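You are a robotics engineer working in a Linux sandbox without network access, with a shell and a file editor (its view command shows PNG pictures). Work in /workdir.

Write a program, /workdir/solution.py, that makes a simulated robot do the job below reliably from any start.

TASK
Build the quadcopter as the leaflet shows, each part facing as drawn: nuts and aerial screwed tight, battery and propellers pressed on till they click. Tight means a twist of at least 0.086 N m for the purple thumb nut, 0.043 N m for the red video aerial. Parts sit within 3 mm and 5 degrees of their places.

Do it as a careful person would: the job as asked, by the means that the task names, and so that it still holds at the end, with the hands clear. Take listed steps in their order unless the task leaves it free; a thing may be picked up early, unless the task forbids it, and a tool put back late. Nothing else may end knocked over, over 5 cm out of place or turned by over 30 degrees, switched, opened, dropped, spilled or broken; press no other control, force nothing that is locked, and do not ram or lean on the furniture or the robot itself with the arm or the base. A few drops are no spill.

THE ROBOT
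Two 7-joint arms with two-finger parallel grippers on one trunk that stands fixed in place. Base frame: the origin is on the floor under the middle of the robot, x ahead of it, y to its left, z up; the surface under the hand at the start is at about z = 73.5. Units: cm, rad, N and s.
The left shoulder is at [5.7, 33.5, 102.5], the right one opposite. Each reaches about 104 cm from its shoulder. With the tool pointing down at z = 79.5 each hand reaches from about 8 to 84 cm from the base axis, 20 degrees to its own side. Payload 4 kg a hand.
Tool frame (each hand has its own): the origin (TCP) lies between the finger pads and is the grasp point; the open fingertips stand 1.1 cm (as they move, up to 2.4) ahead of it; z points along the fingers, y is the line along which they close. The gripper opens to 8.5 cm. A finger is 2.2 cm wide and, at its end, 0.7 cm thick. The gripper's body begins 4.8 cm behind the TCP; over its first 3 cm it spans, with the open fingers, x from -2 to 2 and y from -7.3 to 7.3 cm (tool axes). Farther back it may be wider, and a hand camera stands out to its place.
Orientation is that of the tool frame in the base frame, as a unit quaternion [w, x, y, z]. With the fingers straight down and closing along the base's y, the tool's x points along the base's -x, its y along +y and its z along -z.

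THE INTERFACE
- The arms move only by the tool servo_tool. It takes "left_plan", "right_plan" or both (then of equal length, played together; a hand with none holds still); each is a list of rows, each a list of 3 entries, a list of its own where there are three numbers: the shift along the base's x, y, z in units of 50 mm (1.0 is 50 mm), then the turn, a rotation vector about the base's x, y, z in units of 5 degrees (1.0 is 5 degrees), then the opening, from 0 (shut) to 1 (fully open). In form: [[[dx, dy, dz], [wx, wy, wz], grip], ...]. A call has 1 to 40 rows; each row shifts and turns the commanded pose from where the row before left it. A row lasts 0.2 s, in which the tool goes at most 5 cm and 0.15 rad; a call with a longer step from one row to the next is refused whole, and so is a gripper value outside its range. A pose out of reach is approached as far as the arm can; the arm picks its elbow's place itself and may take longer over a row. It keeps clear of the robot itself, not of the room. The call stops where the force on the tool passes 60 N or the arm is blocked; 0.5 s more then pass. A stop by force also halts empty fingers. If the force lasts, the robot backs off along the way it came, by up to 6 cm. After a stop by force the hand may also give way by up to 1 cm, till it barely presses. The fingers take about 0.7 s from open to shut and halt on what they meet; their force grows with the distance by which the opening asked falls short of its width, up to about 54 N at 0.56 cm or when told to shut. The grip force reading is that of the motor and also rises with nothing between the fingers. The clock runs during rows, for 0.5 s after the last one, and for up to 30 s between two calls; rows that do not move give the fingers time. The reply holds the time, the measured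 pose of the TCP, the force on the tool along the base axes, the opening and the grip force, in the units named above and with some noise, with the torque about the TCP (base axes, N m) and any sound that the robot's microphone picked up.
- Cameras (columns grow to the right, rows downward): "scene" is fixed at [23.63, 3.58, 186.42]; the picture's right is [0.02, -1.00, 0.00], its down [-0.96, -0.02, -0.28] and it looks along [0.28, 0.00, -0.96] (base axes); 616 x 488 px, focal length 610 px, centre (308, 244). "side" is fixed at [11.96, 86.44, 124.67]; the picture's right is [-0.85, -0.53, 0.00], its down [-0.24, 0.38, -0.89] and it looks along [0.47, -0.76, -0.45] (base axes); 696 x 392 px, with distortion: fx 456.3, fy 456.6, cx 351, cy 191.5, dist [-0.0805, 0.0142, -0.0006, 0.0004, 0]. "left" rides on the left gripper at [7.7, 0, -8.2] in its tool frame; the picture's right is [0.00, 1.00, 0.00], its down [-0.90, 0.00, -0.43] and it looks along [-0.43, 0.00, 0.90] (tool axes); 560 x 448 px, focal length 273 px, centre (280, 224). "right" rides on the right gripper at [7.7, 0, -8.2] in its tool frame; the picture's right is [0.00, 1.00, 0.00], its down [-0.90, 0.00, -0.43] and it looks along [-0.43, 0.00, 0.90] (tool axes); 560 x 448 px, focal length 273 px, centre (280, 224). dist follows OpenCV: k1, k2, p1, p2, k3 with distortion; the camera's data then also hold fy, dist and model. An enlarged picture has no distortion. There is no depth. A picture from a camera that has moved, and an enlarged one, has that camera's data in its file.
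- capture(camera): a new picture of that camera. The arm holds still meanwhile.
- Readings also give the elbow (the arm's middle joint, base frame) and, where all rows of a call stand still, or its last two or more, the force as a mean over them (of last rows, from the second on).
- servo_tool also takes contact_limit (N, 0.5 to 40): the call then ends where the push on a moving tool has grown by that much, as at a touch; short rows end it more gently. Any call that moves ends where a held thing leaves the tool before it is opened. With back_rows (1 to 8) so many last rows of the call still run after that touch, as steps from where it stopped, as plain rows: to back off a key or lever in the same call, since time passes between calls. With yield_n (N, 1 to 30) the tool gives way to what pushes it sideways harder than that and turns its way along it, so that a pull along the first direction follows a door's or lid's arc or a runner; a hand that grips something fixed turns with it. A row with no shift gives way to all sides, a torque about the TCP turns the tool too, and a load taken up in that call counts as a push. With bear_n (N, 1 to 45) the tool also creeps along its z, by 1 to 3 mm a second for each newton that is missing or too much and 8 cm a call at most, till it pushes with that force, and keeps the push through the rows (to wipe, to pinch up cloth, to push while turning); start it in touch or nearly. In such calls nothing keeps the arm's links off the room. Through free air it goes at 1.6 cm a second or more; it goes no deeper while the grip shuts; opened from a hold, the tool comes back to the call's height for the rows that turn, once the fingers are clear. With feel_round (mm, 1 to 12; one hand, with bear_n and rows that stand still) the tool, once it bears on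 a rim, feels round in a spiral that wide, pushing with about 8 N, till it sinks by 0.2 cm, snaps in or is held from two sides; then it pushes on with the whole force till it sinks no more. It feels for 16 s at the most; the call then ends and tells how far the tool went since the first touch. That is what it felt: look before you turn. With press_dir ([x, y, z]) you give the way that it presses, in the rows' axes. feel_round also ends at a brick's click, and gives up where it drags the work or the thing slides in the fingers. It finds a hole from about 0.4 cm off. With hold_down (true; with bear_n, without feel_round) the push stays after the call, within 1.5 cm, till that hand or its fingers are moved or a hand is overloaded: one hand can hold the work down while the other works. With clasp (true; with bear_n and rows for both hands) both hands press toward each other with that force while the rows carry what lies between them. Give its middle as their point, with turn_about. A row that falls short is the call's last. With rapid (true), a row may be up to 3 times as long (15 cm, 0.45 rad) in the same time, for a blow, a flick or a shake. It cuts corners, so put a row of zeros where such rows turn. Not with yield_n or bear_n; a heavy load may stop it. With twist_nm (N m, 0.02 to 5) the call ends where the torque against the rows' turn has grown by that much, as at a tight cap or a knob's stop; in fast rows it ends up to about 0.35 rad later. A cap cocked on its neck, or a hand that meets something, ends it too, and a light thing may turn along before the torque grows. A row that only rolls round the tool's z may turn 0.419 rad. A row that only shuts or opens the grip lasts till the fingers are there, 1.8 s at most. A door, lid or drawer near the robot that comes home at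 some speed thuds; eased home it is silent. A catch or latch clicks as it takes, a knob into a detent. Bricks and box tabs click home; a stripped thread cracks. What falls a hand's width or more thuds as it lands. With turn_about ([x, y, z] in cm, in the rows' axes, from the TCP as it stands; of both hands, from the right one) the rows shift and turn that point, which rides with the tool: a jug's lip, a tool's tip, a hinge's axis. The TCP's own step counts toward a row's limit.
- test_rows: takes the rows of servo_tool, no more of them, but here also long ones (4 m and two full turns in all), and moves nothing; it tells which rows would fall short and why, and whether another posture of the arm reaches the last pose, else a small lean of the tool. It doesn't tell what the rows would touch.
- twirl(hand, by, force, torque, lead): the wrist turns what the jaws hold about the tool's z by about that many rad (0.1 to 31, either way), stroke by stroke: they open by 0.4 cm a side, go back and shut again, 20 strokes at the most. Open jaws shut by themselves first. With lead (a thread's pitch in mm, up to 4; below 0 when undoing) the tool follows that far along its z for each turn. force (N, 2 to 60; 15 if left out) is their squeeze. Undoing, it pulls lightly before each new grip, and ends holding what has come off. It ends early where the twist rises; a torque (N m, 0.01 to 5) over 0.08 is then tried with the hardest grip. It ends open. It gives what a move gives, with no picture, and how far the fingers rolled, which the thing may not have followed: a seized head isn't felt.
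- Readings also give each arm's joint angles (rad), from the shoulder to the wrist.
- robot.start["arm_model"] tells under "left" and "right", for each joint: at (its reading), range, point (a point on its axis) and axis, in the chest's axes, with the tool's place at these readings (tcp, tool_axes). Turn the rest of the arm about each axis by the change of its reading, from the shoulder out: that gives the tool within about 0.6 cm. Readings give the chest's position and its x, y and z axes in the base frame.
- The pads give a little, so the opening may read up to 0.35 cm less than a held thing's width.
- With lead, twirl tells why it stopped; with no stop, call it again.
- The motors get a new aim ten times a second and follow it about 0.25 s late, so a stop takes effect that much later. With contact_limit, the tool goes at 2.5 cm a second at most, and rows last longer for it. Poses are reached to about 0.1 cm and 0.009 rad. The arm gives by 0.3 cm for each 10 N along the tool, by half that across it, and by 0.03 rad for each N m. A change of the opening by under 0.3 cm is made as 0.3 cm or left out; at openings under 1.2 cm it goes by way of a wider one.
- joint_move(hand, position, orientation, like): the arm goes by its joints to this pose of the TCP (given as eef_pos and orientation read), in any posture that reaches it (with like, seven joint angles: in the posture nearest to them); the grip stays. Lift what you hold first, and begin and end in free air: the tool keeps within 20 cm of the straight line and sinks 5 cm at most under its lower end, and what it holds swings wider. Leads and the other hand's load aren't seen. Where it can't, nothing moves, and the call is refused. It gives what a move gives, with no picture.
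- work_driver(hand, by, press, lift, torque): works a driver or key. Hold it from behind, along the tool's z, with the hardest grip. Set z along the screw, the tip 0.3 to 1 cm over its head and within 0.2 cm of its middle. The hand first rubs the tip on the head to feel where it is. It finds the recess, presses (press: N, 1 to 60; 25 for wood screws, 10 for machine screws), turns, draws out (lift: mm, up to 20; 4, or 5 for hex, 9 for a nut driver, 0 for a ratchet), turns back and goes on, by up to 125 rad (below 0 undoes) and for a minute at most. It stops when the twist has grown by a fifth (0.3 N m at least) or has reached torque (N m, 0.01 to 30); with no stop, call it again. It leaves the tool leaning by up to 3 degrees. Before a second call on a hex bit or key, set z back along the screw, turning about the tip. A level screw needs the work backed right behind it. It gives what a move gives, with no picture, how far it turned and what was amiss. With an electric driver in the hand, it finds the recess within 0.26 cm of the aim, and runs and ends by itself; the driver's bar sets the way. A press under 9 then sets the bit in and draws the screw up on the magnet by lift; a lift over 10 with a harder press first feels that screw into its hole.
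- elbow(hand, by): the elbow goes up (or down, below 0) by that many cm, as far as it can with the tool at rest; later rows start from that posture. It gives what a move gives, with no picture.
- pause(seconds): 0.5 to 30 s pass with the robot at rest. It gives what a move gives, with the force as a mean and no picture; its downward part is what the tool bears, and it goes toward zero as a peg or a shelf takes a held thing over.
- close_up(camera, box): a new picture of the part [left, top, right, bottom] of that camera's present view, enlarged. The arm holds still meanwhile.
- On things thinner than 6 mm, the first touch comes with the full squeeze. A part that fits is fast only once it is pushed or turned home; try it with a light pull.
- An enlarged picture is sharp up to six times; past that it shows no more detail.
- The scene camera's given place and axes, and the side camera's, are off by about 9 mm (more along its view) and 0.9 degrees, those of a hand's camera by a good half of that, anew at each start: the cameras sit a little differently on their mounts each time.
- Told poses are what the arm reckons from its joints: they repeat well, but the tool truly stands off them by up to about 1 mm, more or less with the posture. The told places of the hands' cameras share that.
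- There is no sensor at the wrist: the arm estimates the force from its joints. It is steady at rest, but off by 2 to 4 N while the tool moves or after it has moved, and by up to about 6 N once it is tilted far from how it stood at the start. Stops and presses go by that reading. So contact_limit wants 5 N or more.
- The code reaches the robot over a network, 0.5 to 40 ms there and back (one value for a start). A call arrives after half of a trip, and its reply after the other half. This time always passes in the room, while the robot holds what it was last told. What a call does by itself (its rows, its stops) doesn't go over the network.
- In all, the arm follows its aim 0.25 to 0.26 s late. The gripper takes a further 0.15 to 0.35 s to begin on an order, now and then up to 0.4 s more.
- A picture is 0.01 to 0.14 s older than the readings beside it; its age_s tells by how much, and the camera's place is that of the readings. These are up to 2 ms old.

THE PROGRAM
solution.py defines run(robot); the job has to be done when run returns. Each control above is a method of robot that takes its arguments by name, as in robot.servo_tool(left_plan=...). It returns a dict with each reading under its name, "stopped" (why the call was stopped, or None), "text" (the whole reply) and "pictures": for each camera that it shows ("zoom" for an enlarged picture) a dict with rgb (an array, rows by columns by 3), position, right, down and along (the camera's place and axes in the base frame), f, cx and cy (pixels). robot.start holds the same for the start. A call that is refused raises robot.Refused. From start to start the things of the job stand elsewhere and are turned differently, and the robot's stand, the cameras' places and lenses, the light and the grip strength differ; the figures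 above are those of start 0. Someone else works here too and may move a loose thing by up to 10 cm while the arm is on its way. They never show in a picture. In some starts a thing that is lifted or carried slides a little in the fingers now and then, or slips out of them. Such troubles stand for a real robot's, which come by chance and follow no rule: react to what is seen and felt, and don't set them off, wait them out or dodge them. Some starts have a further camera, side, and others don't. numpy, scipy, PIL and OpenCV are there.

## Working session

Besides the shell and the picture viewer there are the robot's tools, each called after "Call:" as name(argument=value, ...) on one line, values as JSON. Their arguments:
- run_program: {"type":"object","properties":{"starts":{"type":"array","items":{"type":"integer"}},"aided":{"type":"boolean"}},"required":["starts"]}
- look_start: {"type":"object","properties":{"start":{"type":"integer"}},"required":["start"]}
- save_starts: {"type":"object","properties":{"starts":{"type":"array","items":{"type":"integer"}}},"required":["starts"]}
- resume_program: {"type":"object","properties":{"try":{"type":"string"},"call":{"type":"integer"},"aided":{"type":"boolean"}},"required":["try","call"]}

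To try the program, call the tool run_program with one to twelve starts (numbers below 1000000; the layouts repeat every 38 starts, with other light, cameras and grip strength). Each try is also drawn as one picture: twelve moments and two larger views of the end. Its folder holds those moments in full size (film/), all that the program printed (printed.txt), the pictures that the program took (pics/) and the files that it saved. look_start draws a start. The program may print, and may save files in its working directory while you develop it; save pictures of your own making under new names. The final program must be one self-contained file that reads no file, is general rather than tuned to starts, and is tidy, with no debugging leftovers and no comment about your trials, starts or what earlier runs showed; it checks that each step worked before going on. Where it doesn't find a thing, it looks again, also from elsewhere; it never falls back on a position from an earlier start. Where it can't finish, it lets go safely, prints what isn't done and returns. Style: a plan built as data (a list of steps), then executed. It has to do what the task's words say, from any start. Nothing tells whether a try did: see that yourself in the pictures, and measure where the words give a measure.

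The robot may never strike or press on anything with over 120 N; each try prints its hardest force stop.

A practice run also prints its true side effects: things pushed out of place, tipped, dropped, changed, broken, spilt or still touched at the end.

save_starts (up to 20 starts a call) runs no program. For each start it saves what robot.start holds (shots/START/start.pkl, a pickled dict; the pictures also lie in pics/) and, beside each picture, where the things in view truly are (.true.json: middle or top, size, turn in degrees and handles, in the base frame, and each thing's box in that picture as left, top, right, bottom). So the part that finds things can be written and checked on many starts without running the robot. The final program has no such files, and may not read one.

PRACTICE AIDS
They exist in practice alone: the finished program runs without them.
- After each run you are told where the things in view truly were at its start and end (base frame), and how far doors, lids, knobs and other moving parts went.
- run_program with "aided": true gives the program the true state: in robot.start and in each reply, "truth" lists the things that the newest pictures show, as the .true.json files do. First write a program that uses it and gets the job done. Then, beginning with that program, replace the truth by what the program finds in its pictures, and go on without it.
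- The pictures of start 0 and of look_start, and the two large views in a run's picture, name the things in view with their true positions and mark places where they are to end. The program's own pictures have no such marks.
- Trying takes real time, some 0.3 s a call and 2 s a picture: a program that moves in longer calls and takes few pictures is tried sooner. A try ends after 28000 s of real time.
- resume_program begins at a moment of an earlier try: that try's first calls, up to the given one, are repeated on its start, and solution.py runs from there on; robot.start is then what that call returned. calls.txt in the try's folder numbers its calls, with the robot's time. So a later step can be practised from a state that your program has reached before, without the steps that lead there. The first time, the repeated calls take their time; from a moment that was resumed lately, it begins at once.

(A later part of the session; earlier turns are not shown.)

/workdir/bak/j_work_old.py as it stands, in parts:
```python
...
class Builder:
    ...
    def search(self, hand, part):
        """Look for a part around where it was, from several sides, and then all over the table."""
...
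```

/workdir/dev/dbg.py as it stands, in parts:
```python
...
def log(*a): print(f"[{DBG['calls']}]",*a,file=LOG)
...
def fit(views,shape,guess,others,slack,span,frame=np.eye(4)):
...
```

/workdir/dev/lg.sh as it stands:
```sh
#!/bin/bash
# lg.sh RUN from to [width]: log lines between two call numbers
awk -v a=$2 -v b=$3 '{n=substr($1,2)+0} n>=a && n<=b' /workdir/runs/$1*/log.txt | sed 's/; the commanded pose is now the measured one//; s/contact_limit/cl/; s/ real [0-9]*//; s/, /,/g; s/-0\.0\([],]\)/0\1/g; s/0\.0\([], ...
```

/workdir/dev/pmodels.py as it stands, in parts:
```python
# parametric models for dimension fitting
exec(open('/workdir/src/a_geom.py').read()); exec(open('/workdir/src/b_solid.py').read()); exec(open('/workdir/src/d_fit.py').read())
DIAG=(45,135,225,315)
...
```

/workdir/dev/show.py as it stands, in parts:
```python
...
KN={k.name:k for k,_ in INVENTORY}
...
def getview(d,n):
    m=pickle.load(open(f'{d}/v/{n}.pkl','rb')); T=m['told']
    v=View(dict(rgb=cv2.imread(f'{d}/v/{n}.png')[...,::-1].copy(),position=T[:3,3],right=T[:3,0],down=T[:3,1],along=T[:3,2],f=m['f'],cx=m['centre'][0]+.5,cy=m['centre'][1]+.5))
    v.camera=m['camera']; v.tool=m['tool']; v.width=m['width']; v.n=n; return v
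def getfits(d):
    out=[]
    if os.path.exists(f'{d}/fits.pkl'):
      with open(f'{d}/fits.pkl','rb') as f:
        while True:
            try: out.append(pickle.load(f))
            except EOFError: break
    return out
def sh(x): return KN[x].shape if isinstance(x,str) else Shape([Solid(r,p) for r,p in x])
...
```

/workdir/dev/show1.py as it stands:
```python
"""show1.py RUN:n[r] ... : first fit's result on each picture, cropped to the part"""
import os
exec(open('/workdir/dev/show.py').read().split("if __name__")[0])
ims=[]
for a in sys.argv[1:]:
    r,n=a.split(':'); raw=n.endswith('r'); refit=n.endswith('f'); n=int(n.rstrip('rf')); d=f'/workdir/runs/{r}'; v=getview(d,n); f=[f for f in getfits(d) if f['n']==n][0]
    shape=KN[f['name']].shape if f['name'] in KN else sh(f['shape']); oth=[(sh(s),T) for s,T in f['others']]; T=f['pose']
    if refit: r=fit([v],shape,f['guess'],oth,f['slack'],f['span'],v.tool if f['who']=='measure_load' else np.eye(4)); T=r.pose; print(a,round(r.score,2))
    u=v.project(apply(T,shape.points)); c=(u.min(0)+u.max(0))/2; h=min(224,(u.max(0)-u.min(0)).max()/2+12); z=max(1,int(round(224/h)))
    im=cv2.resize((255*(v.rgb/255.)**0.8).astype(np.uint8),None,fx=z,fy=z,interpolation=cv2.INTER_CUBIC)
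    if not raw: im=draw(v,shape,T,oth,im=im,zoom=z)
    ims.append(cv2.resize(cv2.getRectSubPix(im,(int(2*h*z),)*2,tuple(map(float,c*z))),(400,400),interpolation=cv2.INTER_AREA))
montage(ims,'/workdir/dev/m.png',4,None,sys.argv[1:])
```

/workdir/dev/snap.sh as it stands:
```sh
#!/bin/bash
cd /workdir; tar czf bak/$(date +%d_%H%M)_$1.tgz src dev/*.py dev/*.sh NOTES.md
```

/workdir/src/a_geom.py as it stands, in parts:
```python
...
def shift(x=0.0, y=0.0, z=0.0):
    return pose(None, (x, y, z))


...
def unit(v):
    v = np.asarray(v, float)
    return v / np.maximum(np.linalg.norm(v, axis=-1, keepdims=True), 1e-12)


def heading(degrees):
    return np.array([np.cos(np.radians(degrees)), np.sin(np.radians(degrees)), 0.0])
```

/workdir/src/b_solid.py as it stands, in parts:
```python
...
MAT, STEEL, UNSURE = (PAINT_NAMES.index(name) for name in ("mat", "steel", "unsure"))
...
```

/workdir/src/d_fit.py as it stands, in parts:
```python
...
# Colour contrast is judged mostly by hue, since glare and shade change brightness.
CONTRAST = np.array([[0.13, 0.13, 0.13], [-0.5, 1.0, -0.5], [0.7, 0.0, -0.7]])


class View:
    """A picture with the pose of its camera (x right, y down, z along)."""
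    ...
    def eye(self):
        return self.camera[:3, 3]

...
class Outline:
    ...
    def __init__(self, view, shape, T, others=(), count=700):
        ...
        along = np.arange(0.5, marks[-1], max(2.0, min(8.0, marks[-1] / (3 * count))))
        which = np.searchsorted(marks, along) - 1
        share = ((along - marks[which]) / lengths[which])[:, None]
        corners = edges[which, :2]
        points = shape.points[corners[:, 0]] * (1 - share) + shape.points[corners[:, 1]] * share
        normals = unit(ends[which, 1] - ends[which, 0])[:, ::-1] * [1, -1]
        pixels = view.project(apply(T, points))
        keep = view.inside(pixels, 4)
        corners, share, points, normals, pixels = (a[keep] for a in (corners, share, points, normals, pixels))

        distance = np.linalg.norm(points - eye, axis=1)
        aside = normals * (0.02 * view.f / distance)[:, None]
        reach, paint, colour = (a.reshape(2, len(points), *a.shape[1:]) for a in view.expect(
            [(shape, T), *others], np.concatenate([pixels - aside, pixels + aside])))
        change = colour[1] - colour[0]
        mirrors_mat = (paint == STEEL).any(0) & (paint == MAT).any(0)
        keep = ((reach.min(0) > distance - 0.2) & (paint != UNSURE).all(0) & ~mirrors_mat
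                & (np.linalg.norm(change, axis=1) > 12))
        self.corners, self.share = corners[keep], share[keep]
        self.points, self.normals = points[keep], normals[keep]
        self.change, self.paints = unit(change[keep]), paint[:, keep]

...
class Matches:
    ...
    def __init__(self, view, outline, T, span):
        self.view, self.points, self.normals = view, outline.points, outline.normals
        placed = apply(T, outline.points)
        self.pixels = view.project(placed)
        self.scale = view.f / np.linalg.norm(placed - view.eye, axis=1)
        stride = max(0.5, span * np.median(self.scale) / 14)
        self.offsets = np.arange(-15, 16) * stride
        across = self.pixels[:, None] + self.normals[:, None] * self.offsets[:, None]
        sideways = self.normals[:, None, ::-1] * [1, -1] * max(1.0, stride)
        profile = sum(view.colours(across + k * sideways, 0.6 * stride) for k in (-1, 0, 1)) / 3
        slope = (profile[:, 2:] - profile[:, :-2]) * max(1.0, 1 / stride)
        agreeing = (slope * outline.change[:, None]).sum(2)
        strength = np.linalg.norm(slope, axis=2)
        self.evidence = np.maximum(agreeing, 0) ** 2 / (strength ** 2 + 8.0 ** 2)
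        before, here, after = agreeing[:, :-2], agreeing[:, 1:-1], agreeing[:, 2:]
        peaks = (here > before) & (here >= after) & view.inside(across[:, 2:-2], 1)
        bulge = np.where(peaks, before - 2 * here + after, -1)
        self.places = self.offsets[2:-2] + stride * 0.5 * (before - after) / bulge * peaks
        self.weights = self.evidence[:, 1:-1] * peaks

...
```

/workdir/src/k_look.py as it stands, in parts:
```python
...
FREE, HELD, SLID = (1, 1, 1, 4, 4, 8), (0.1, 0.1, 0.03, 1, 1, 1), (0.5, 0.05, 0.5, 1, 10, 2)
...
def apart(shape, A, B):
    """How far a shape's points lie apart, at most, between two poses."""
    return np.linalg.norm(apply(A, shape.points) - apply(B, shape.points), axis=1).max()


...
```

View /workdir/dev/m.png

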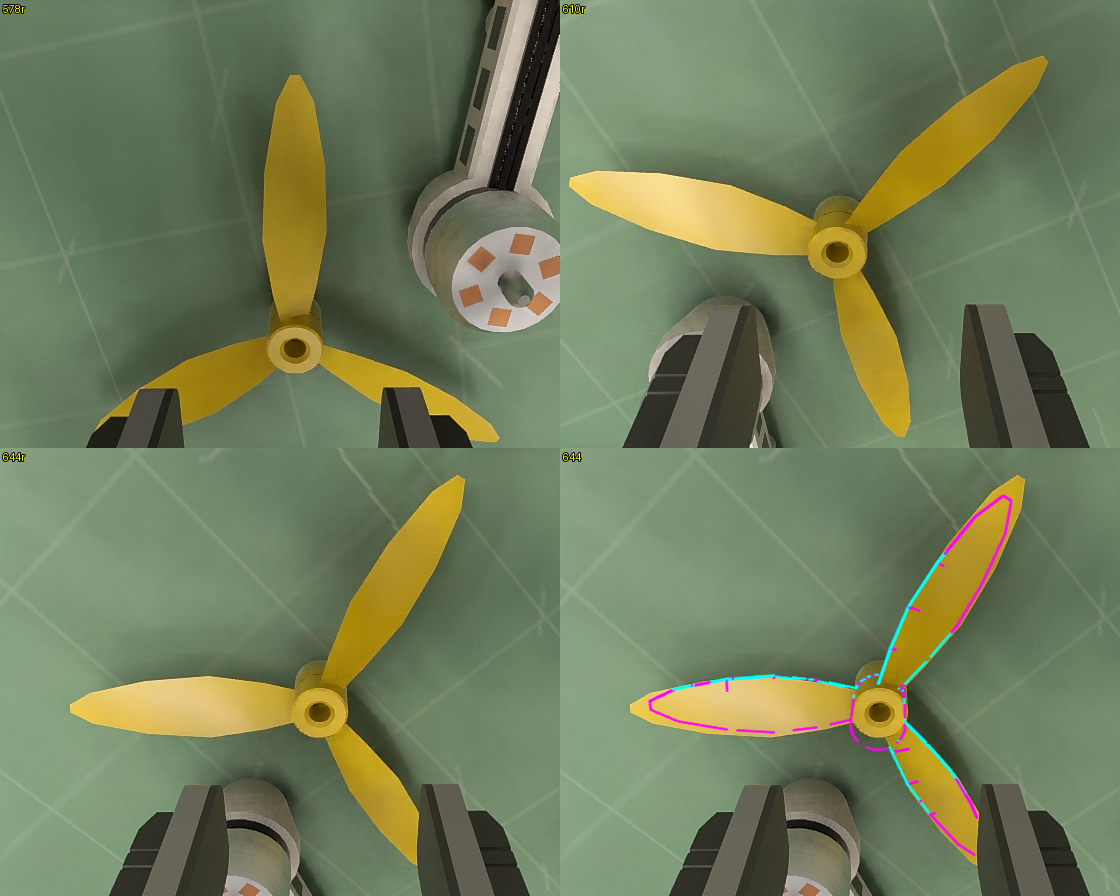

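```bash
cd /workdir; cat dev/slides.py; dev/lg.sh 025_start7 655 665 150; for s in 1 5 10 12 15 19 7; do echo "== $s"; awk '/> mount top plate/{f=1} /STATE mount top plate/{f=0} f' runs/025_start$s/log.txt | grep "< lower\|seated" | tr '\n' ' '; echo; done
```

```text
import os
exec(open('/workdir/dev/show.py').read().split("if __name__")[0])
for d in sorted(glob.glob('/workdir/runs/'+sys.argv[1]+'*')):
    F=[f for f in getfits(d) if f['who']=='measure_load']
    ns=sorted({f['n'] for f in F})
    for n in ns:
        fs=[f for f in F if f['n']==n]; shape=sh(fs[0]['shape'])
        if len(fs)>1 or apart(shape,fs[0]['guess'],fs[0]['pose'])>0.12:
            tool=pickle.load(open(f'{d}/v/{n}.pkl','rb'))['tool']
            def rel(T):
                s=to_step(about((0,0,-2),np.eye(4))@shift(z=-2)@inverse(tool)@T@inverse(fs[0]['guess'])@tool@shift(z=2)); return np.r_[s[:3].round(2),np.degrees(s[3:]).round(1)].tolist()
            print(d[-8:],n,fs[0]['name'],len(fs),rel(fs[0]['pose']),rel(fs[-1]['pose']) if len(fs)>1 else '')
[655]   fit#655 spot blue propeller score 0.93 n878 d[0.14,0.1,0.01] rot[0,0,0.2]
[656] r 2  t1007 p[36.79,-32.09,79.1] e[-0.16,0.07,-0.12] w2.92 F[-0.8,1.0,-0.3]
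[657] r 1 {'cl': 8} t1009 p[36.85,-32.09,76.73] e[-0.08,0.05,-0.09] w2.92 F[-0.7,1.1,-1.2]
[658] r 1  t1010 p[36.84,-32.09,76.71] e[-0.09,0.05,-0.11] w1.36 F[-0.9,1.2,-1.2]
[659]   fit#659 measure_grasp blue propeller score 0.91 n685 d[0.12,0.01,0.03] rot[0,0,0.1]
[660] r 1  t1010 p[36.79,-32.09,78.2] e[-0.16,0.09,-0.11] w1.36 F[-0.2,0.2,-0.8]
[660] < take 1.0
[661] r 22  t1016 p[56.35,12.89,82.76] e[-0.14,0,-0.03] w1.36 F[-0.1,0.4,0.9]
[661] > line_up 
[662]   fit#662 measure_load blue propeller score 0.92 n706 d[-0.01,0,0] rot[-0.2,0,0]
[662]   fit#662 measure_drone drone score 0.52 n131 d[-0.12,0.16,0] rot[0,0,1.2]
[662]   fit#662 measure_drone drone score 0.50 n125 d[-0.24,0.25,0] rot[0,0,0.5]
[662]   fit#662 measure_drone drone score 0.53 n132 d[-0.7,0.45,0] rot[0,0,-1.8]
[662]   fit#662 measure_drone drone score 0.42 n118 d[-0.04,0.11,0] rot[0,0,1.7]
[662]   fit#662 measure_drone drone score 0.37 n140 d[0.08,0.13,0] rot[0,0,2.0]
[662]   fit#662 measure_drone drone score 0.33 n128 d[-0.2,0.19,0] rot[0,0,0.9]
[662]   fit#662 measure_drone drone score 0.34 n114 d[-0.98,0.86,0] rot[0,0,-3.8]
[662]   fit#662 measure_drone drone score 0.35 n111 d[-0.39,0.34,0] rot[0,0,-0.2]
[662]   fit#662 measure_drone drone score 0.30 n109 d[0.01,-0.08,0] rot[0,0,2.5]
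[662]   fit#662 measure_host white arm score 0.70 n318 d[0.04,-0.01,0] rot[0,0,0.3]
[663] r 1  t1017 p[55.93,13.29,81.97] e[-0.21,0.03,-0.08] w1.36 F[-0.4,-0.4,-0.6]
[664]   fit#664 measure_load blue propeller score 0.92 n692 d[0,0,0.01] rot[-0.2,0.1,0.1]
[664]   fit#664 measure_drone drone score 0.44 n108 d[0.11,-0.11,0] rot[0,0,0.1]
[664]   fit#664 measure_drone drone score 0.38 n106 d[0.09,-0.06,0] rot[0,0,0]
[664]   fit#664 measure_drone drone score 0.36 n115 d[0.17,-0.15,0] rot[0,0,0.4]
[664]   fit#664 measure_drone drone score 0.34 n116 d[0.2,-0.11,0] rot[0,0,0.6]
[664]   fit#664 measure_drone drone score 0.32 n122 d[0.09,-0.13,0] rot[0,0,-0.1]
[664]   fit#664 measure_drone drone score 0.20 n112 d[0.12,-0.1,0] rot[0,0,0.2]
[664]   fit#664 measure_drone drone score 0.23 n126 d[-0.03,0,0] rot[0,0,-0.7]
[664]   fit#664 measure_drone drone score 0.23 n126 d[0.04,-0.03,0] rot[0,0,-0.2]
[664]   fit#664 measure_drone drone score 0.23 n128 d[0.2,0.26,0] rot[0,0,-0.3]
[664] TROUBLE the drone is not where it was
[664] > let_go left
[664] > let_go right
[665] r 1  t1018 p[56.01,13.18,83.43] e[-0.14,-0.02,-0.17] w1.36 F[-0.4,0.6,-1.2]
== 1
[248] < lower 1.31 [254] < lower 1.395 [260] < lower 1.588 [266] < lower 1.568 [272] < lower 0.111 [275] < seated top plate [-0.03, -0.03, 0.07] tilt 0.2 yaw -0.1 
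== 5
[260] < lower 0.055 [263] < seated top plate [-0.0, 0.01, 0.04] tilt 0.0 yaw 0.2 
== 10
[232] < lower 1.249 [238] < lower 0.076 [241] < seated top plate [0.01, -0.0, 0.04] tilt 0.3 yaw -0.0 
== 12
[249] < lower 0.05 [252] < seated top plate [0.01, -0.01, 0.06] tilt 0.3 yaw -0.0 
== 15
[535] < lower 0.042 [552] < lower 1.238 [558] < lower 1.217 [566] < lower 0.052 [569] < seated top plate [0.06, 0.01, 0.01] tilt 0.1 yaw -0.0 
== 19
[361] < lower -0.019 [364] < seated top plate [-0.03, -0.01, 0.01] tilt 0.1 yaw -0.2 
== 7
[452] < lower 1.271 [462] < lower 0.024 [465] < seated top plate [0.01, -0.0, 0.05] tilt 0.1 yaw -0.0 
```

```bash
cd /workdir; grep -h "left the tool" runs/02[2-5]*/log.txt | cut -c1-140 | head -30; python3 - <<'E'
import glob,re,collections
import numpy as np
S=collections.defaultdict(list)
for f in glob.glob('/workdir/runs/025*/log.txt'):
    best={}
    for l in open(f):
        m=re.search(r'fit#(\d+) (\w+) (.*) score ([\d.]+) n(\d+)',l)
        if m:
            k=(m[1],m[2],m[3]); best[k]=max(best.get(k,0),float(m[4]))
    for k,v in best.items(): S[k[2],k[1]].append(v)
for k in sorted(S):
    if k[1]!='calibrate': print(k,len(S[k]),np.round(np.percentile(S[k],[0,10,50,90]),2))
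E
```

```text
[397] r 6  t691 p[66.14,-34.32,78.25] e[0.0,0.0,0.0] w0.0 F[-0.4,-0.3,2.7] stopped in row 6 (right hand): the held thing left the tool; the 
[205] l 13  t320 p[56.83,22.38,86.28] e[0.0,0.0,0.0] w0.0 F[1.9,0.1,-0.9] stopped in row 4 (left hand): the held thing left the tool; the co
[294] l 7  t441 p[52.34,39.69,77.89] e[0.0,0.0,0.0] w1.36 F[-0.3,-0.4,-2.5] stopped in row 1 (left hand): the held thing left the tool; the 
[548] l 18  t1472 p[55.43,18.83,90.75] e[0.0,0.0,0.0] w0.0 F[1.5,-0.8,0.0] heard: thud stopped in row 12 (left hand): the held thing left th
[664] l 16  t1731 p[68.12,5.89,86.66] e[0.0,0.0,0.0] w0.0 F[2.3,0.6,-0.1] heard: thud stopped in row 8 (left hand): the held thing left the 
[548] r 18  t840 p[64.31,-14.39,85.94] e[0.0,0.0,0.0] w0.0 F[-0.5,0.8,-1.3] heard: thud stopped in row 17 (right hand): the held thing left 
[93] l 7  t174 p[50.25,0.47,76.62] e[0.0,0.0,0.0] w5.59 F[-0.2,-1.4,-1.0] stopped in row 6 (left hand): the held thing left the tool; the co
[190] l 1  t305 p[59.99,24.72,78.4] e[0.0,0.0,0.0] w0.0 F[0.9,1.1,-1.3] stopped in row 1 (left hand): the held thing left the tool; the comm
[191] l 7  t306 p[59.98,24.73,80.44] e[0.0,0.0,0.0] w0.0 F[1.5,0.7,-1.7] stopped in row 2 (left hand): the held thing left the tool; the com
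[517] l 13  t786 p[58.78,13.28,86.5] e[0.0,0.0,0.0] w0.0 F[1.0,0.3,-1.6] heard: thud stopped in row 10 (left hand): the held thing left the 
('aerial', 'measure') 8 [0.69 0.77 0.86 0.9 ]
('aerial', 'measure_grasp') 22 [0.63 0.69 0.86 0.95]
('aerial', 'measure_load') 33 [0.66 0.73 0.85 0.95]
('aerial', 'spot') 36 [0.58 0.71 0.9  0.97]
('battery', 'measure') 8 [0.82 0.83 0.86 0.9 ]
('battery', 'measure_grasp') 10 [0.68 0.7  0.81 0.9 ]
('battery', 'measure_load') 22 [0.76 0.77 0.82 0.88]
('battery', 'spot') 12 [0.74 0.8  0.91 0.91]
('blue propeller', 'measure') 15 [0.9  0.91 0.93 0.95]
('blue propeller', 'measure_grasp') 30 [0.78 0.83 0.9  0.93]
('blue propeller', 'measure_load') 62 [0.86 0.88 0.9  0.93]
('blue propeller', 'spot') 44 [0.89 0.9  0.92 0.95]
('bottom plate', 'measure_drone') 33 [0.63 0.64 0.77 0.88]
('bottom plate', 'measure_grasp') 9 [0.63 0.65 0.7  0.79]
('bottom plate', 'measure_load') 8 [0.66 0.67 0.73 0.8 ]
('bottom plate', 'spot') 17 [0.65 0.66 0.73 0.78]
('camera', 'measure') 9 [0.92 0.97 0.99 1.  ]
('camera', 'measure_grasp') 21 [0.36 0.39 0.74 0.86]
('camera', 'measure_load') 32 [0.57 0.66 0.82 0.97]
('camera', 'spot') 28 [0.   0.82 0.87 0.96]
('driver board', 'measure') 9 [0.61 0.63 0.74 0.84]
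('driver board', 'measure_grasp') 12 [0.64 0.65 0.75 0.79]
('driver board', 'measure_load') 27 [0.59 0.61 0.68 0.78]
('driver board', 'spot') 15 [0.57 0.62 0.73 0.8 ]
('drone', 'measure_drone') 556 [0.23 0.69 0.83 0.91]
('flight controller', 'measure') 9 [0.91 0.91 0.95 0.99]
('flight controller', 'measure_grasp') 12 [0.84 0.85 0.93 0.98]
('flight controller', 'measure_load') 24 [0.77 0.8  0.86 0.93]
('flight controller', 'spot') 15 [0.88 0.89 0.99 0.99]
('red arm', 'measure') 18 [0.88 0.93 0.96 0.97]
('red arm', 'measure_grasp') 24 [0.78 0.85 0.9  0.97]
('red arm', 'measure_host') 62 [0.69 0.74 0.86 0.94]
('red arm', 'measure_load') 47 [0.73 0.85 0.9  0.96]
('red arm', 'spot') 30 [0.81 0.94 0.97 0.99]
('thumb nut', 'measure') 35 [0.67 0.75 0.8  0.84]
('thumb nut', 'measure_grasp') 43 [0.68 0.76 0.89 0.94]
('thumb nut', 'measure_load') 102 [0.65 0.73 0.78 0.85]
('thumb nut', 'spot') 51 [0.   0.82 0.88 0.92]
('top plate', 'measure') 9 [0.87 0.87 0.89 0.93]
('top plate', 'measure_grasp') 11 [0.89 0.9  0.94 0.95]
('top plate', 'measure_host') 55 [0.65 0.75 0.88 0.95]
('top plate', 'measure_load') 50 [0.88 0.89 0.93 0.97]
('top plate', 'spot') 15 [0.04 0.85 0.93 0.96]
('white arm', 'measure') 18 [0.81 0.88 0.95 0.97]
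('white arm', 'measure_grasp') 27 [0.64 0.74 0.87 0.94]
('white arm', 'measure_host') 53 [0.55 0.7  0.78 0.86]
('white arm', 'measure_load') 63 [0.64 0.74 0.87 0.95]
('white arm', 'spot') 33 [0.43 0.86 0.95 0.98]
('yellow propeller', 'measure') 15 [0.91 0.92 0.92 0.94]
('yellow propeller', 'measure_grasp') 23 [0.76 0.9  0.93 0.97]
('yellow propeller', 'measure_load') 45 [0.86 0.87 0.91 0.95]
('yellow propeller', 'spot') 40 [0.12 0.39 0.94 0.95]
```

```bash
cd /workdir; python3 dev/show.py 025_start7 662r 664r 664 124
```

```text
Traceback (most recent call last):
  File "/workdir/dev/show.py", line 23, in <module>
    n=int(a.rstrip('r')); v=getview(d,n); im=cv2.resize((255*(v.rgb/255.)**0.8).astype(np.uint8),None,fx=1,fy=1)
                            ~~~~~~~^^^^^
  File "/workdir/dev/show.py", line 8, in getview
    m=pickle.load(open(f'{d}/v/{n}.pkl','rb')); T=m['told']
                  ~~~~^^^^^^^^^^^^^^^^^^^^^^^
FileNotFoundError: [Errno 2] No such file or directory: '/workdir/runs/025_start7/v/124.pkl'
```

View /workdir/dev/m.png

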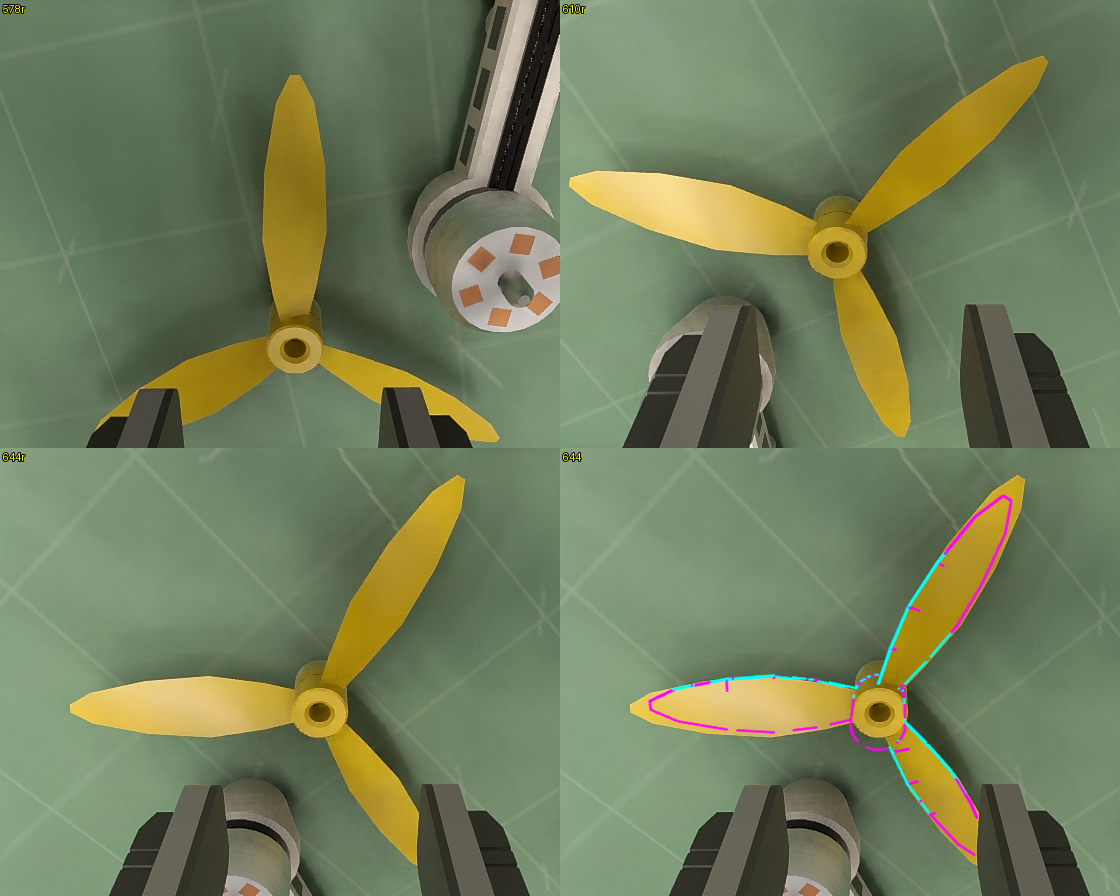

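```bash
cd /workdir; grep "measure_grasp camera" runs/025_start7/log.txt | head -2; python3 dev/show.py 025_start7 662r 662 664 && echo ok
```

```text
[123]   fit#123 measure_grasp camera score 0.44 n378 d[0.06, 0.04, 0.02] rot[0.0, 0.1, -1.2]
[123]   fit#123 measure_grasp camera score 0.45 n378 d[0.06, 0.05, 0.02] rot[0.0, 0.1, -7.1]
ok
```

View /workdir/dev/m.png

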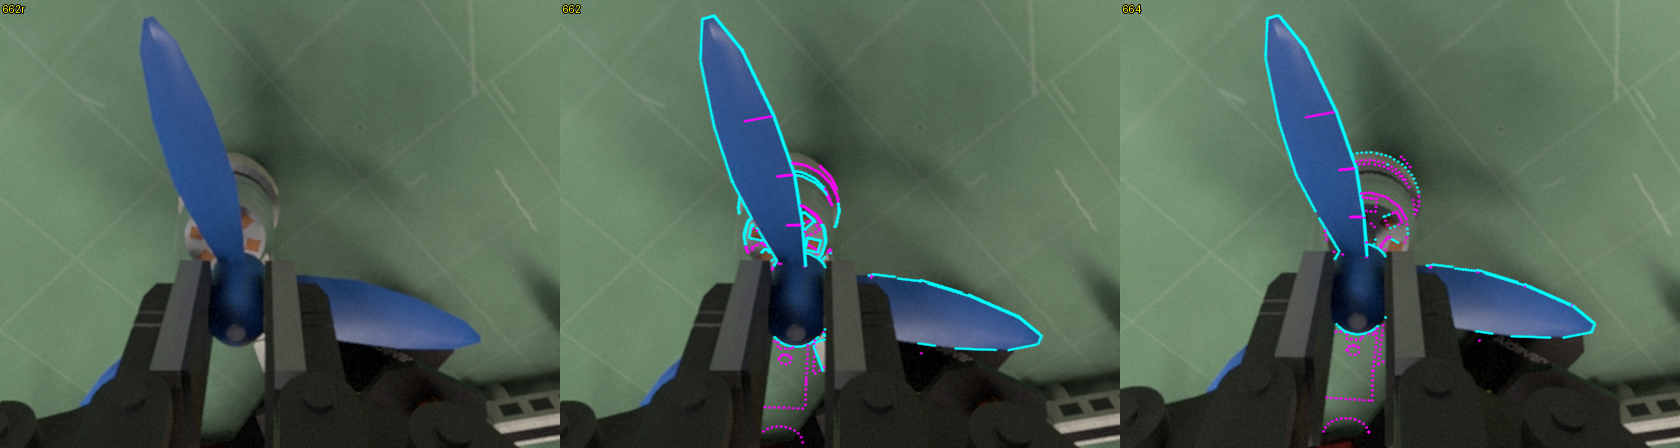

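```bash
cd /workdir; dev/snap.sh ctx4; cat > dev/bench.py <<'E'
"""bench.py [make] : refit recorded fits with the present fitter; true scores, pose changes, scores of wrong poses"""
import os,re,collections
exec(open('/workdir/dev/show.py').read().split("if __name__")[0])
P='/workdir/dev/bench_cases.pkl'
if 'make' in sys.argv:
    C=collections.defaultdict(list)
    for d in sorted(glob.glob('/workdir/runs/025*')+glob.glob('/workdir/runs/024*')):
        F=getfits(d); sc=[float(m[1]) for m in re.finditer(r'fit#\d+ .* score ([\d.]+)',open(d+'/log.txt').read())]
        best={}
        for f,s in zip(F,sc):
            k=(f['n'],f['who'],f['name'])
            if k not in best: best[k]=dict(f,score=s,d=d,first=f)
            elif s>best[k]['score']+0.08: best[k].update(f,score=s)
        for k,f in best.items():
            if f['who']!='calibrate' and f['score']>0.33 and not ('025_start22' in d and f['n']>550) and not ('025_start9' in d and 225<f['n']<330): C[f['name'].replace('yellow ','').replace('blue ','')].append(f)
    out=[]; rng=np.random.default_rng(0)
    for k,v in C.items():
        v.sort(key=lambda f:f['score']); n=20 if k in('drone','white arm','camera') else 10
        out+=v[:n]+[v[i] for i in rng.choice(np.arange(n,len(v)),n)]
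    pickle.dump(out,open(P,'wb'))
C=pickle.load(open(P,'rb')); R=collections.defaultdict(list); rng=np.random.default_rng(1); odd=[]
def job(a):
    i,f=a; rng=np.random.default_rng(i)
    v=getview(f['d'],f['n']); shape=KN[f['name']].shape if f['name'] in KN else sh(f['shape']); oth=[(sh(s),T) for s,T in f['others']]
    fr=v.tool if f['who']=='measure_load' else np.eye(4)
    r=fit([v],shape,f['guess'],oth,f['slack'],f['span'],fr)
    w=fit([v],shape,shift(*1.0*heading(rng.uniform(0,360)))@f['pose'],oth,HELD,0.3,fr)
    return f['name'],f['score'],r.score,apart(shape,r.pose,f['pose']),w.score if apart(shape,w.pose,f['pose'])>0.3 else 0,f"{f['d'][14:]}:{f['n']} {f['who']}"
from multiprocessing import Pool
with Pool(2) as p: out=p.map(job,list(enumerate(C)))
for o in out: R[o[0].replace('yellow ','').replace('blue ','')].append(o[1:5])
for k,v in R.items():
    v=np.array(v); q=lambda a,p:np.round(np.percentile(a,p),2).tolist()
    print(f"{k:18s} old {q(v[:,0],[0,25,75])} new {q(v[:,1],[0,25,75])} moved {q(v[:,2],[50,90,100])} wrong {q(v[:,3],[50,90,100])}")
print([f"{o[5]} {o[0]} {o[2]:.2f}" for o in sorted(out,key=lambda o:o[2])[:8]])
print([f"{o[5]} {o[0]} {o[3]:.2f}" for o in sorted(out,key=lambda o:-o[3])[:5]])
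E
time OMP_NUM_THREADS=1 python3 dev/bench.py make
```

```text
red arm            old [0.64, 0.71, 0.87] new [0.64, 0.71, 0.87] moved [0.0, 0.0, 0.0] wrong [0.1, 0.31, 0.43]
flight controller  old [0.77, 0.82, 0.95] new [0.77, 0.82, 0.96] moved [0.0, 0.0, 0.0] wrong [0.11, 0.19, 0.37]
camera             old [0.35, 0.61, 0.85] new [0.35, 0.61, 0.85] moved [0.0, 0.0, 0.0] wrong [0.09, 0.25, 0.35]
bottom plate       old [0.63, 0.64, 0.7] new [0.63, 0.64, 0.7] moved [0.0, 0.0, 0.0] wrong [0.12, 0.17, 0.21]
driver board       old [0.57, 0.6, 0.76] new [0.57, 0.6, 0.75] moved [0.0, 0.0, 0.0] wrong [0.18, 0.29, 0.45]
drone              old [0.44, 0.57, 0.84] new [0.44, 0.57, 0.84] moved [0.0, 0.0, 0.0] wrong [0.16, 0.21, 0.37]
white arm          old [0.55, 0.7, 0.86] new [0.55, 0.7, 0.86] moved [0.0, 0.0, 0.0] wrong [0.15, 0.3, 0.42]
top plate          old [0.65, 0.69, 0.9] new [0.65, 0.69, 0.9] moved [0.0, 0.0, 0.0] wrong [0.1, 0.24, 0.37]
thumb nut          old [0.48, 0.64, 0.84] new [0.48, 0.64, 0.84] moved [0.0, 0.0, 0.0] wrong [0.15, 0.21, 0.37]
aerial             old [0.58, 0.67, 0.88] new [0.58, 0.67, 0.88] moved [0.0, 0.0, 0.0] wrong [0.08, 0.13, 0.43]
battery            old [0.42, 0.74, 0.88] new [0.42, 0.73, 0.88] moved [0.0, 0.0, 0.0] wrong [0.29, 0.39, 0.49]
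propeller          old [0.76, 0.82, 0.92] new [0.76, 0.82, 0.92] moved [0.0, 0.0, 0.0] wrong [0.08, 0.13, 0.2]
['025_start7:159 measure_grasp camera 0.35', '025_start7:196 measure_grasp camera 0.38', '025_start7:270 measure_grasp camera 0.38', '025_start7:233 measure_grasp camera 0.39', '024_start0:627 measure_grasp battery 0.42', '025_start7:307 measure_grasp camera 0.43', '025_start7:123 measure_grasp camera 0.44', '025_start22:152 measure_grasp camera 0.44']
['024_start3:516 measure_host red arm 0.00', '024_start3:518 measure_host red arm 0.00', '025_start22:495 measure_host red arm 0.00', '025_start22:513 measure_host red arm 0.00', '025_start22:515 measure_host red arm 0.00']
real	0m25.283s
user	0m43.000s
sys	0m1.482s
```

```bash
cd /workdir; python3 - <<'E'
import re
p='src/d_fit.py'; s=open(p).read()
s=s.replace("""        mirrors_mat = (paint == STEEL).any(0) & (paint == MAT).any(0)
        keep = ((reach.min(0) > distance - 0.2) & (paint != UNSURE).all(0) & ~mirrors_mat
                & (np.linalg.norm(change, axis=1) > 12))""","""        mirrors_mat = (paint == STEEL).any(0) & (paint == MAT).any(0)
        keep = ((reach.min(0) > distance - 0.2) & (paint != UNSURE).all(0) & (paint[0] != paint[1]) & ~mirrors_mat
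                & (np.linalg.norm(change, axis=1) > 12))""")
open(p,'w').write(s)
E
OMP_NUM_THREADS=1 python3 dev/bench.py
```

```text
red arm            old [0.64, 0.71, 0.87] new [0.7, 0.75, 0.92] moved [0.0, 0.01, 0.02] wrong [0.11, 0.31, 0.4]
flight controller  old [0.77, 0.82, 0.95] new [0.8, 0.86, 0.95] moved [0.01, 0.01, 0.03] wrong [0.11, 0.19, 0.32]
camera             old [0.35, 0.61, 0.85] new [0.48, 0.65, 0.86] moved [0.01, 0.09, 0.27] wrong [0.09, 0.2, 0.27]
bottom plate       old [0.63, 0.64, 0.7] new [0.61, 0.62, 0.68] moved [0.0, 0.01, 0.02] wrong [0.11, 0.16, 0.23]
driver board       old [0.57, 0.6, 0.76] new [0.51, 0.55, 0.7] moved [0.02, 0.05, 0.06] wrong [0.18, 0.24, 0.37]
drone              old [0.44, 0.57, 0.84] new [0.47, 0.57, 0.85] moved [0.01, 0.06, 0.22] wrong [0.17, 0.2, 0.35]
white arm          old [0.55, 0.7, 0.86] new [0.58, 0.74, 0.93] moved [0.0, 0.01, 0.01] wrong [0.14, 0.3, 0.44]
top plate          old [0.65, 0.69, 0.9] new [0.64, 0.67, 0.9] moved [0.0, 0.0, 0.0] wrong [0.11, 0.24, 0.38]
thumb nut          old [0.48, 0.64, 0.84] new [0.53, 0.67, 0.8] moved [0.02, 0.04, 0.11] wrong [0.14, 0.18, 0.38]
aerial             old [0.58, 0.67, 0.88] new [0.6, 0.67, 0.92] moved [0.01, 0.1, 0.22] wrong [0.07, 0.15, 0.72]
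battery            old [0.42, 0.74, 0.88] new [0.47, 0.78, 0.87] moved [0.0, 0.02, 0.06] wrong [0.31, 0.41, 0.51]
propeller          old [0.76, 0.82, 0.92] new [0.79, 0.87, 0.98] moved [0.02, 0.06, 0.1] wrong [0.07, 0.14, 0.2]
['025_start7:653 measure_drone drone 0.47', '024_start0:627 measure_grasp battery 0.47', '025_start7:159 measure_grasp camera 0.48', '025_start7:664 measure_drone drone 0.48', '025_start22:495 measure_drone drone 0.51', '025_start5:96 measure_load driver board 0.51', '025_start5:98 measure_load driver board 0.51', '025_start10:69 spot driver board 0.52']
['024_start3:126 measure_load camera 0.27', '025_start22:491 measure_drone drone 0.22', '025_start7:540 measure_grasp aerial 0.22', '025_start22:495 measure_drone drone 0.15', '025_start7:641 measure_drone drone 0.13']
```

```bash
cd /workdir; python3 dev/show1.py 025_start7:159r 025_start7:159f 025_start7:653r 025_start7:653f 025_start5:96r 025_start5:96f 024_start3:126r 024_start3:126f 025_start22:495r 025_start22:495f 024_start0:627r 024_start0:627f
```

```text
025_start7:159f 0.48
025_start7:653f 0.47
025_start5:96f 0.51
024_start3:126f 0.59
025_start22:495f 0.99
024_start0:627f 0.35
```

View /workdir/dev/m.png

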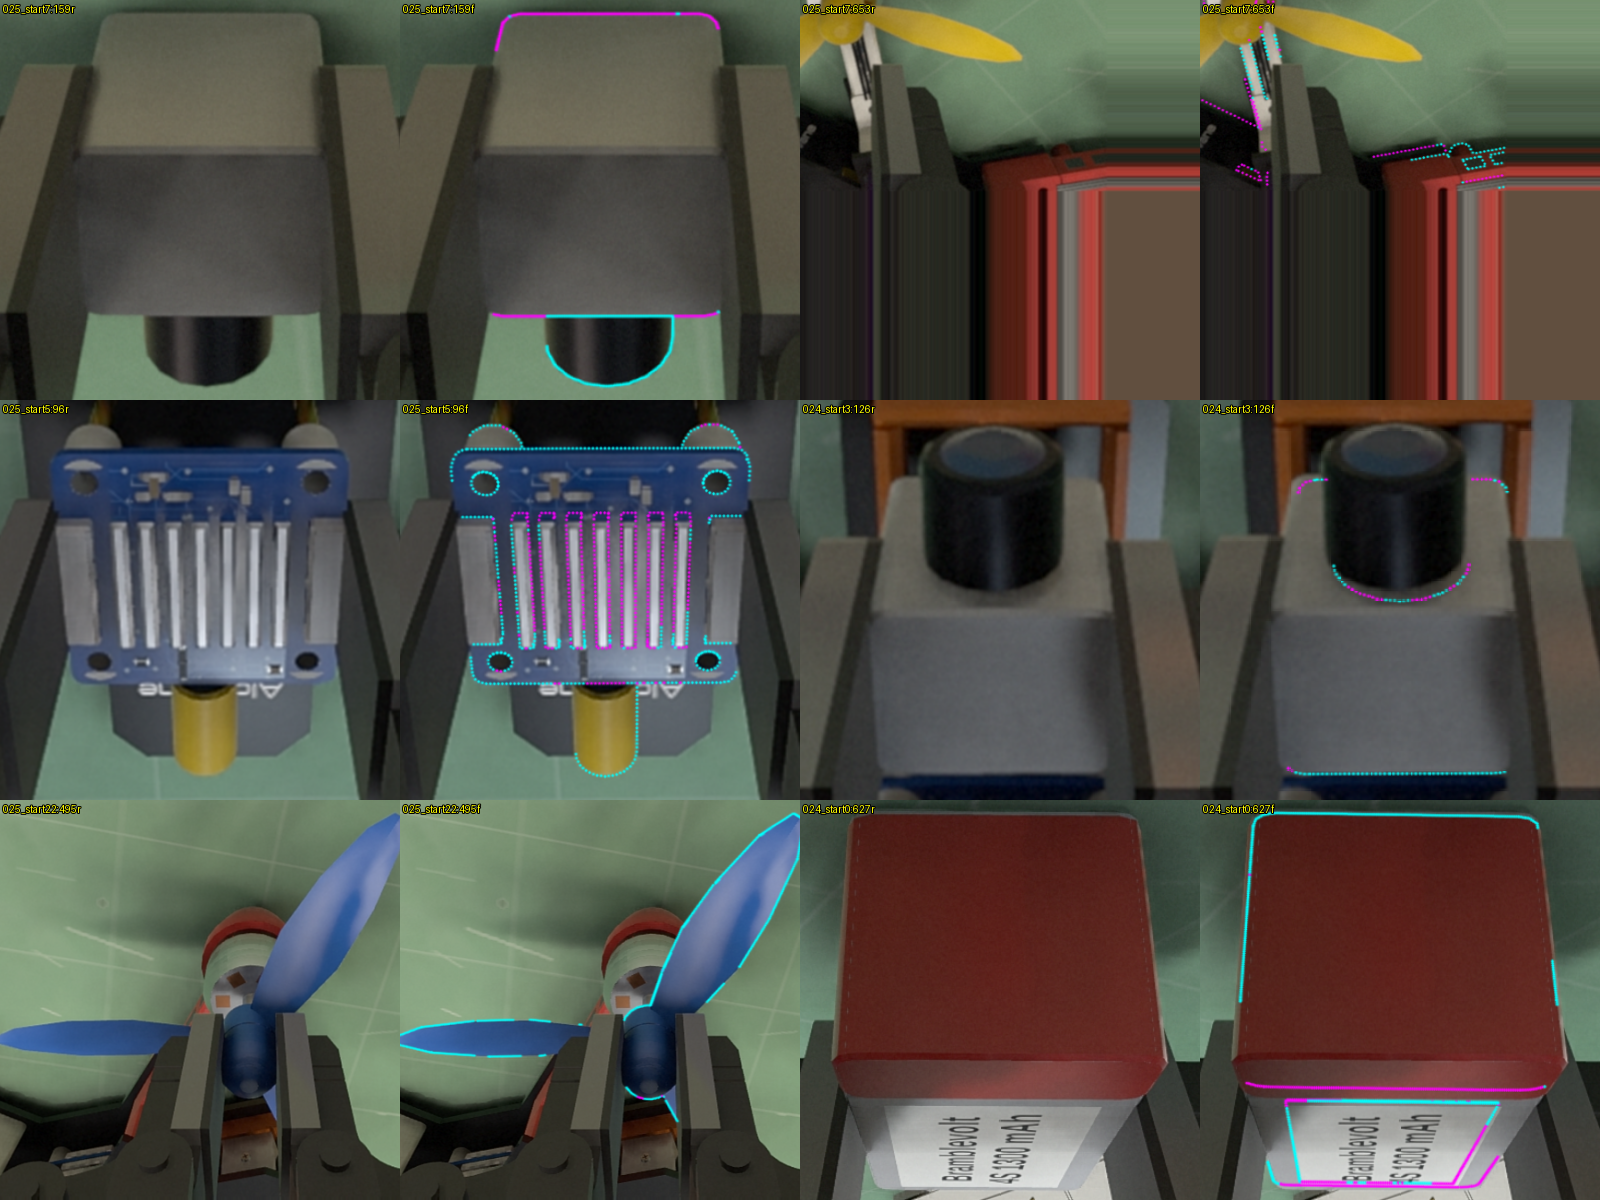

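```bash
cd /workdir; python3 - <<'E'
p='src/d_fit.py'; s=open(p).read()
s=s.replace("""        change = colour[1] - colour[0]
        mirrors_mat = (paint == STEEL).any(0) & (paint == MAT).any(0)
        keep = ((reach.min(0) > distance - 0.2) & (paint != UNSURE).all(0) & (paint[0] != paint[1]) & ~mirrors_mat
                & (np.linalg.norm(change, axis=1) > 12))
        self.corners, self.share = corners[keep], share[keep]
        self.points, self.normals = points[keep], normals[keep]
        self.change, self.paints = unit(change[keep]), paint[:, keep]""","""        changes = np.stack([after * colour[1] - before * colour[0] for before, after in LIGHTINGS], -1)
        mirrors_mat = (paint == STEEL).any(0) & (paint == MAT).any(0)
        keep = ((reach.min(0) > distance - 0.2) & (paint != UNSURE).all(0) & ~mirrors_mat
                & (np.linalg.norm(changes[..., 0], axis=1) > 12))
        self.points, self.normals = points[keep], normals[keep]
        self.changes = changes[keep] / np.linalg.norm(changes[keep], axis=1, keepdims=True)""")
s=s.replace("""        corners, share, points, normals, pixels = (a[keep] for a in (corners, share, points, normals, pixels))
""","""        points, normals, pixels = points[keep], normals[keep], pixels[keep]
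""")
s=s.replace("""        agreeing = (slope * outline.change[:, None]).sum(2)""","""        agreeing = (slope @ outline.changes).max(2)""")
s=s.replace("""[0.7, 0.0, -0.7]])
""","""[0.7, 0.0, -0.7]])
# The light on the two sides of an edge: either may lie in shade.
LIGHTINGS = [(1, 1), (1, 0.4), (0.4, 1)]
""")
open(p,'w').write(s)
E
OMP_NUM_THREADS=1 python3 dev/bench.py
```

```text
red arm            old [0.64, 0.71, 0.87] new [0.86, 0.88, 0.94] moved [0.0, 0.01, 0.03] wrong [0.15, 0.37, 0.47]
flight controller  old [0.77, 0.82, 0.95] new [0.84, 0.92, 0.99] moved [0.0, 0.01, 0.01] wrong [0.15, 0.26, 0.4]
camera             old [0.35, 0.61, 0.85] new [0.67, 0.85, 0.97] moved [0.01, 0.06, 0.1] wrong [0.11, 0.32, 0.42]
bottom plate       old [0.63, 0.64, 0.7] new [0.67, 0.71, 0.75] moved [0.0, 0.01, 0.01] wrong [0.13, 0.2, 0.23]
driver board       old [0.57, 0.6, 0.76] new [0.77, 0.84, 0.93] moved [0.01, 0.03, 0.07] wrong [0.33, 0.47, 0.57]
drone              old [0.44, 0.57, 0.84] new [0.51, 0.69, 0.88] moved [0.01, 0.03, 0.1] wrong [0.2, 0.29, 0.38]
white arm          old [0.55, 0.7, 0.86] new [0.73, 0.88, 0.96] moved [0.0, 0.01, 0.03] wrong [0.19, 0.35, 0.46]
top plate          old [0.65, 0.69, 0.9] new [0.65, 0.75, 0.92] moved [0.0, 0.0, 0.01] wrong [0.12, 0.24, 0.38]
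thumb nut          old [0.48, 0.64, 0.84] new [0.66, 0.69, 0.87] moved [0.01, 0.03, 0.13] wrong [0.14, 0.25, 0.42]
aerial             old [0.58, 0.67, 0.88] new [0.69, 0.76, 0.92] moved [0.01, 0.07, 0.22] wrong [0.09, 0.19, 0.66]
battery            old [0.42, 0.74, 0.88] new [0.51, 0.78, 0.88] moved [0.0, 0.04, 0.18] wrong [0.33, 0.44, 0.54]
propeller          old [0.76, 0.82, 0.92] new [0.29, 0.89, 0.94] moved [0.01, 0.08, 0.55] wrong [0.09, 0.15, 0.23]
['025_start15:800 measure_grasp yellow propeller 0.29', '024_start0:821 measure_load blue propeller 0.36', '024_start0:627 measure_grasp battery 0.51', '025_start7:653 measure_drone drone 0.51', '025_start22:493 measure_drone drone 0.60', '025_start22:525 measure_drone drone 0.62', '025_start22:491 measure_drone drone 0.63', '025_start7:662 measure_drone drone 0.64']
['025_start15:800 measure_grasp yellow propeller 0.55', '024_start0:821 measure_load blue propeller 0.53', '025_start19:466 measure_grasp aerial 0.22', '024_start0:627 measure_grasp battery 0.18', '025_start19:451 measure_grasp aerial 0.17']
```

```bash
cd /workdir; grep -h "fit#800 " runs/025_start15/log.txt | head -3; grep -h "fit#821 " runs/024_start0/log.txt | head -3;  python3 dev/show1.py 025_start15:800 025_start15:800f 024_start0:821 024_start0:821f
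```

```text
[800]   fit#800 measure_grasp yellow propeller score 0.76 n703 d[-0.22, 0.02, 0.03] rot[0.0, -0.1, -6.8]
[821]   fit#821 measure_load blue propeller score 0.05 n775 d[0.01, -0.05, 0.01] rot[-0.3, -0.1, -0.2]
[821]   fit#821 measure_load blue propeller score 0.49 n779 d[-0.06, -0.08, -0.17] rot[0.1, 5.3, 5.6]
[821]   fit#821 measure_load blue propeller score 0.49 n777 d[-0.07, -0.09, 0.48] rot[-0.2, 6.4, 5.3]
025_start15:800f 0.29
024_start0:821f 0.03
```

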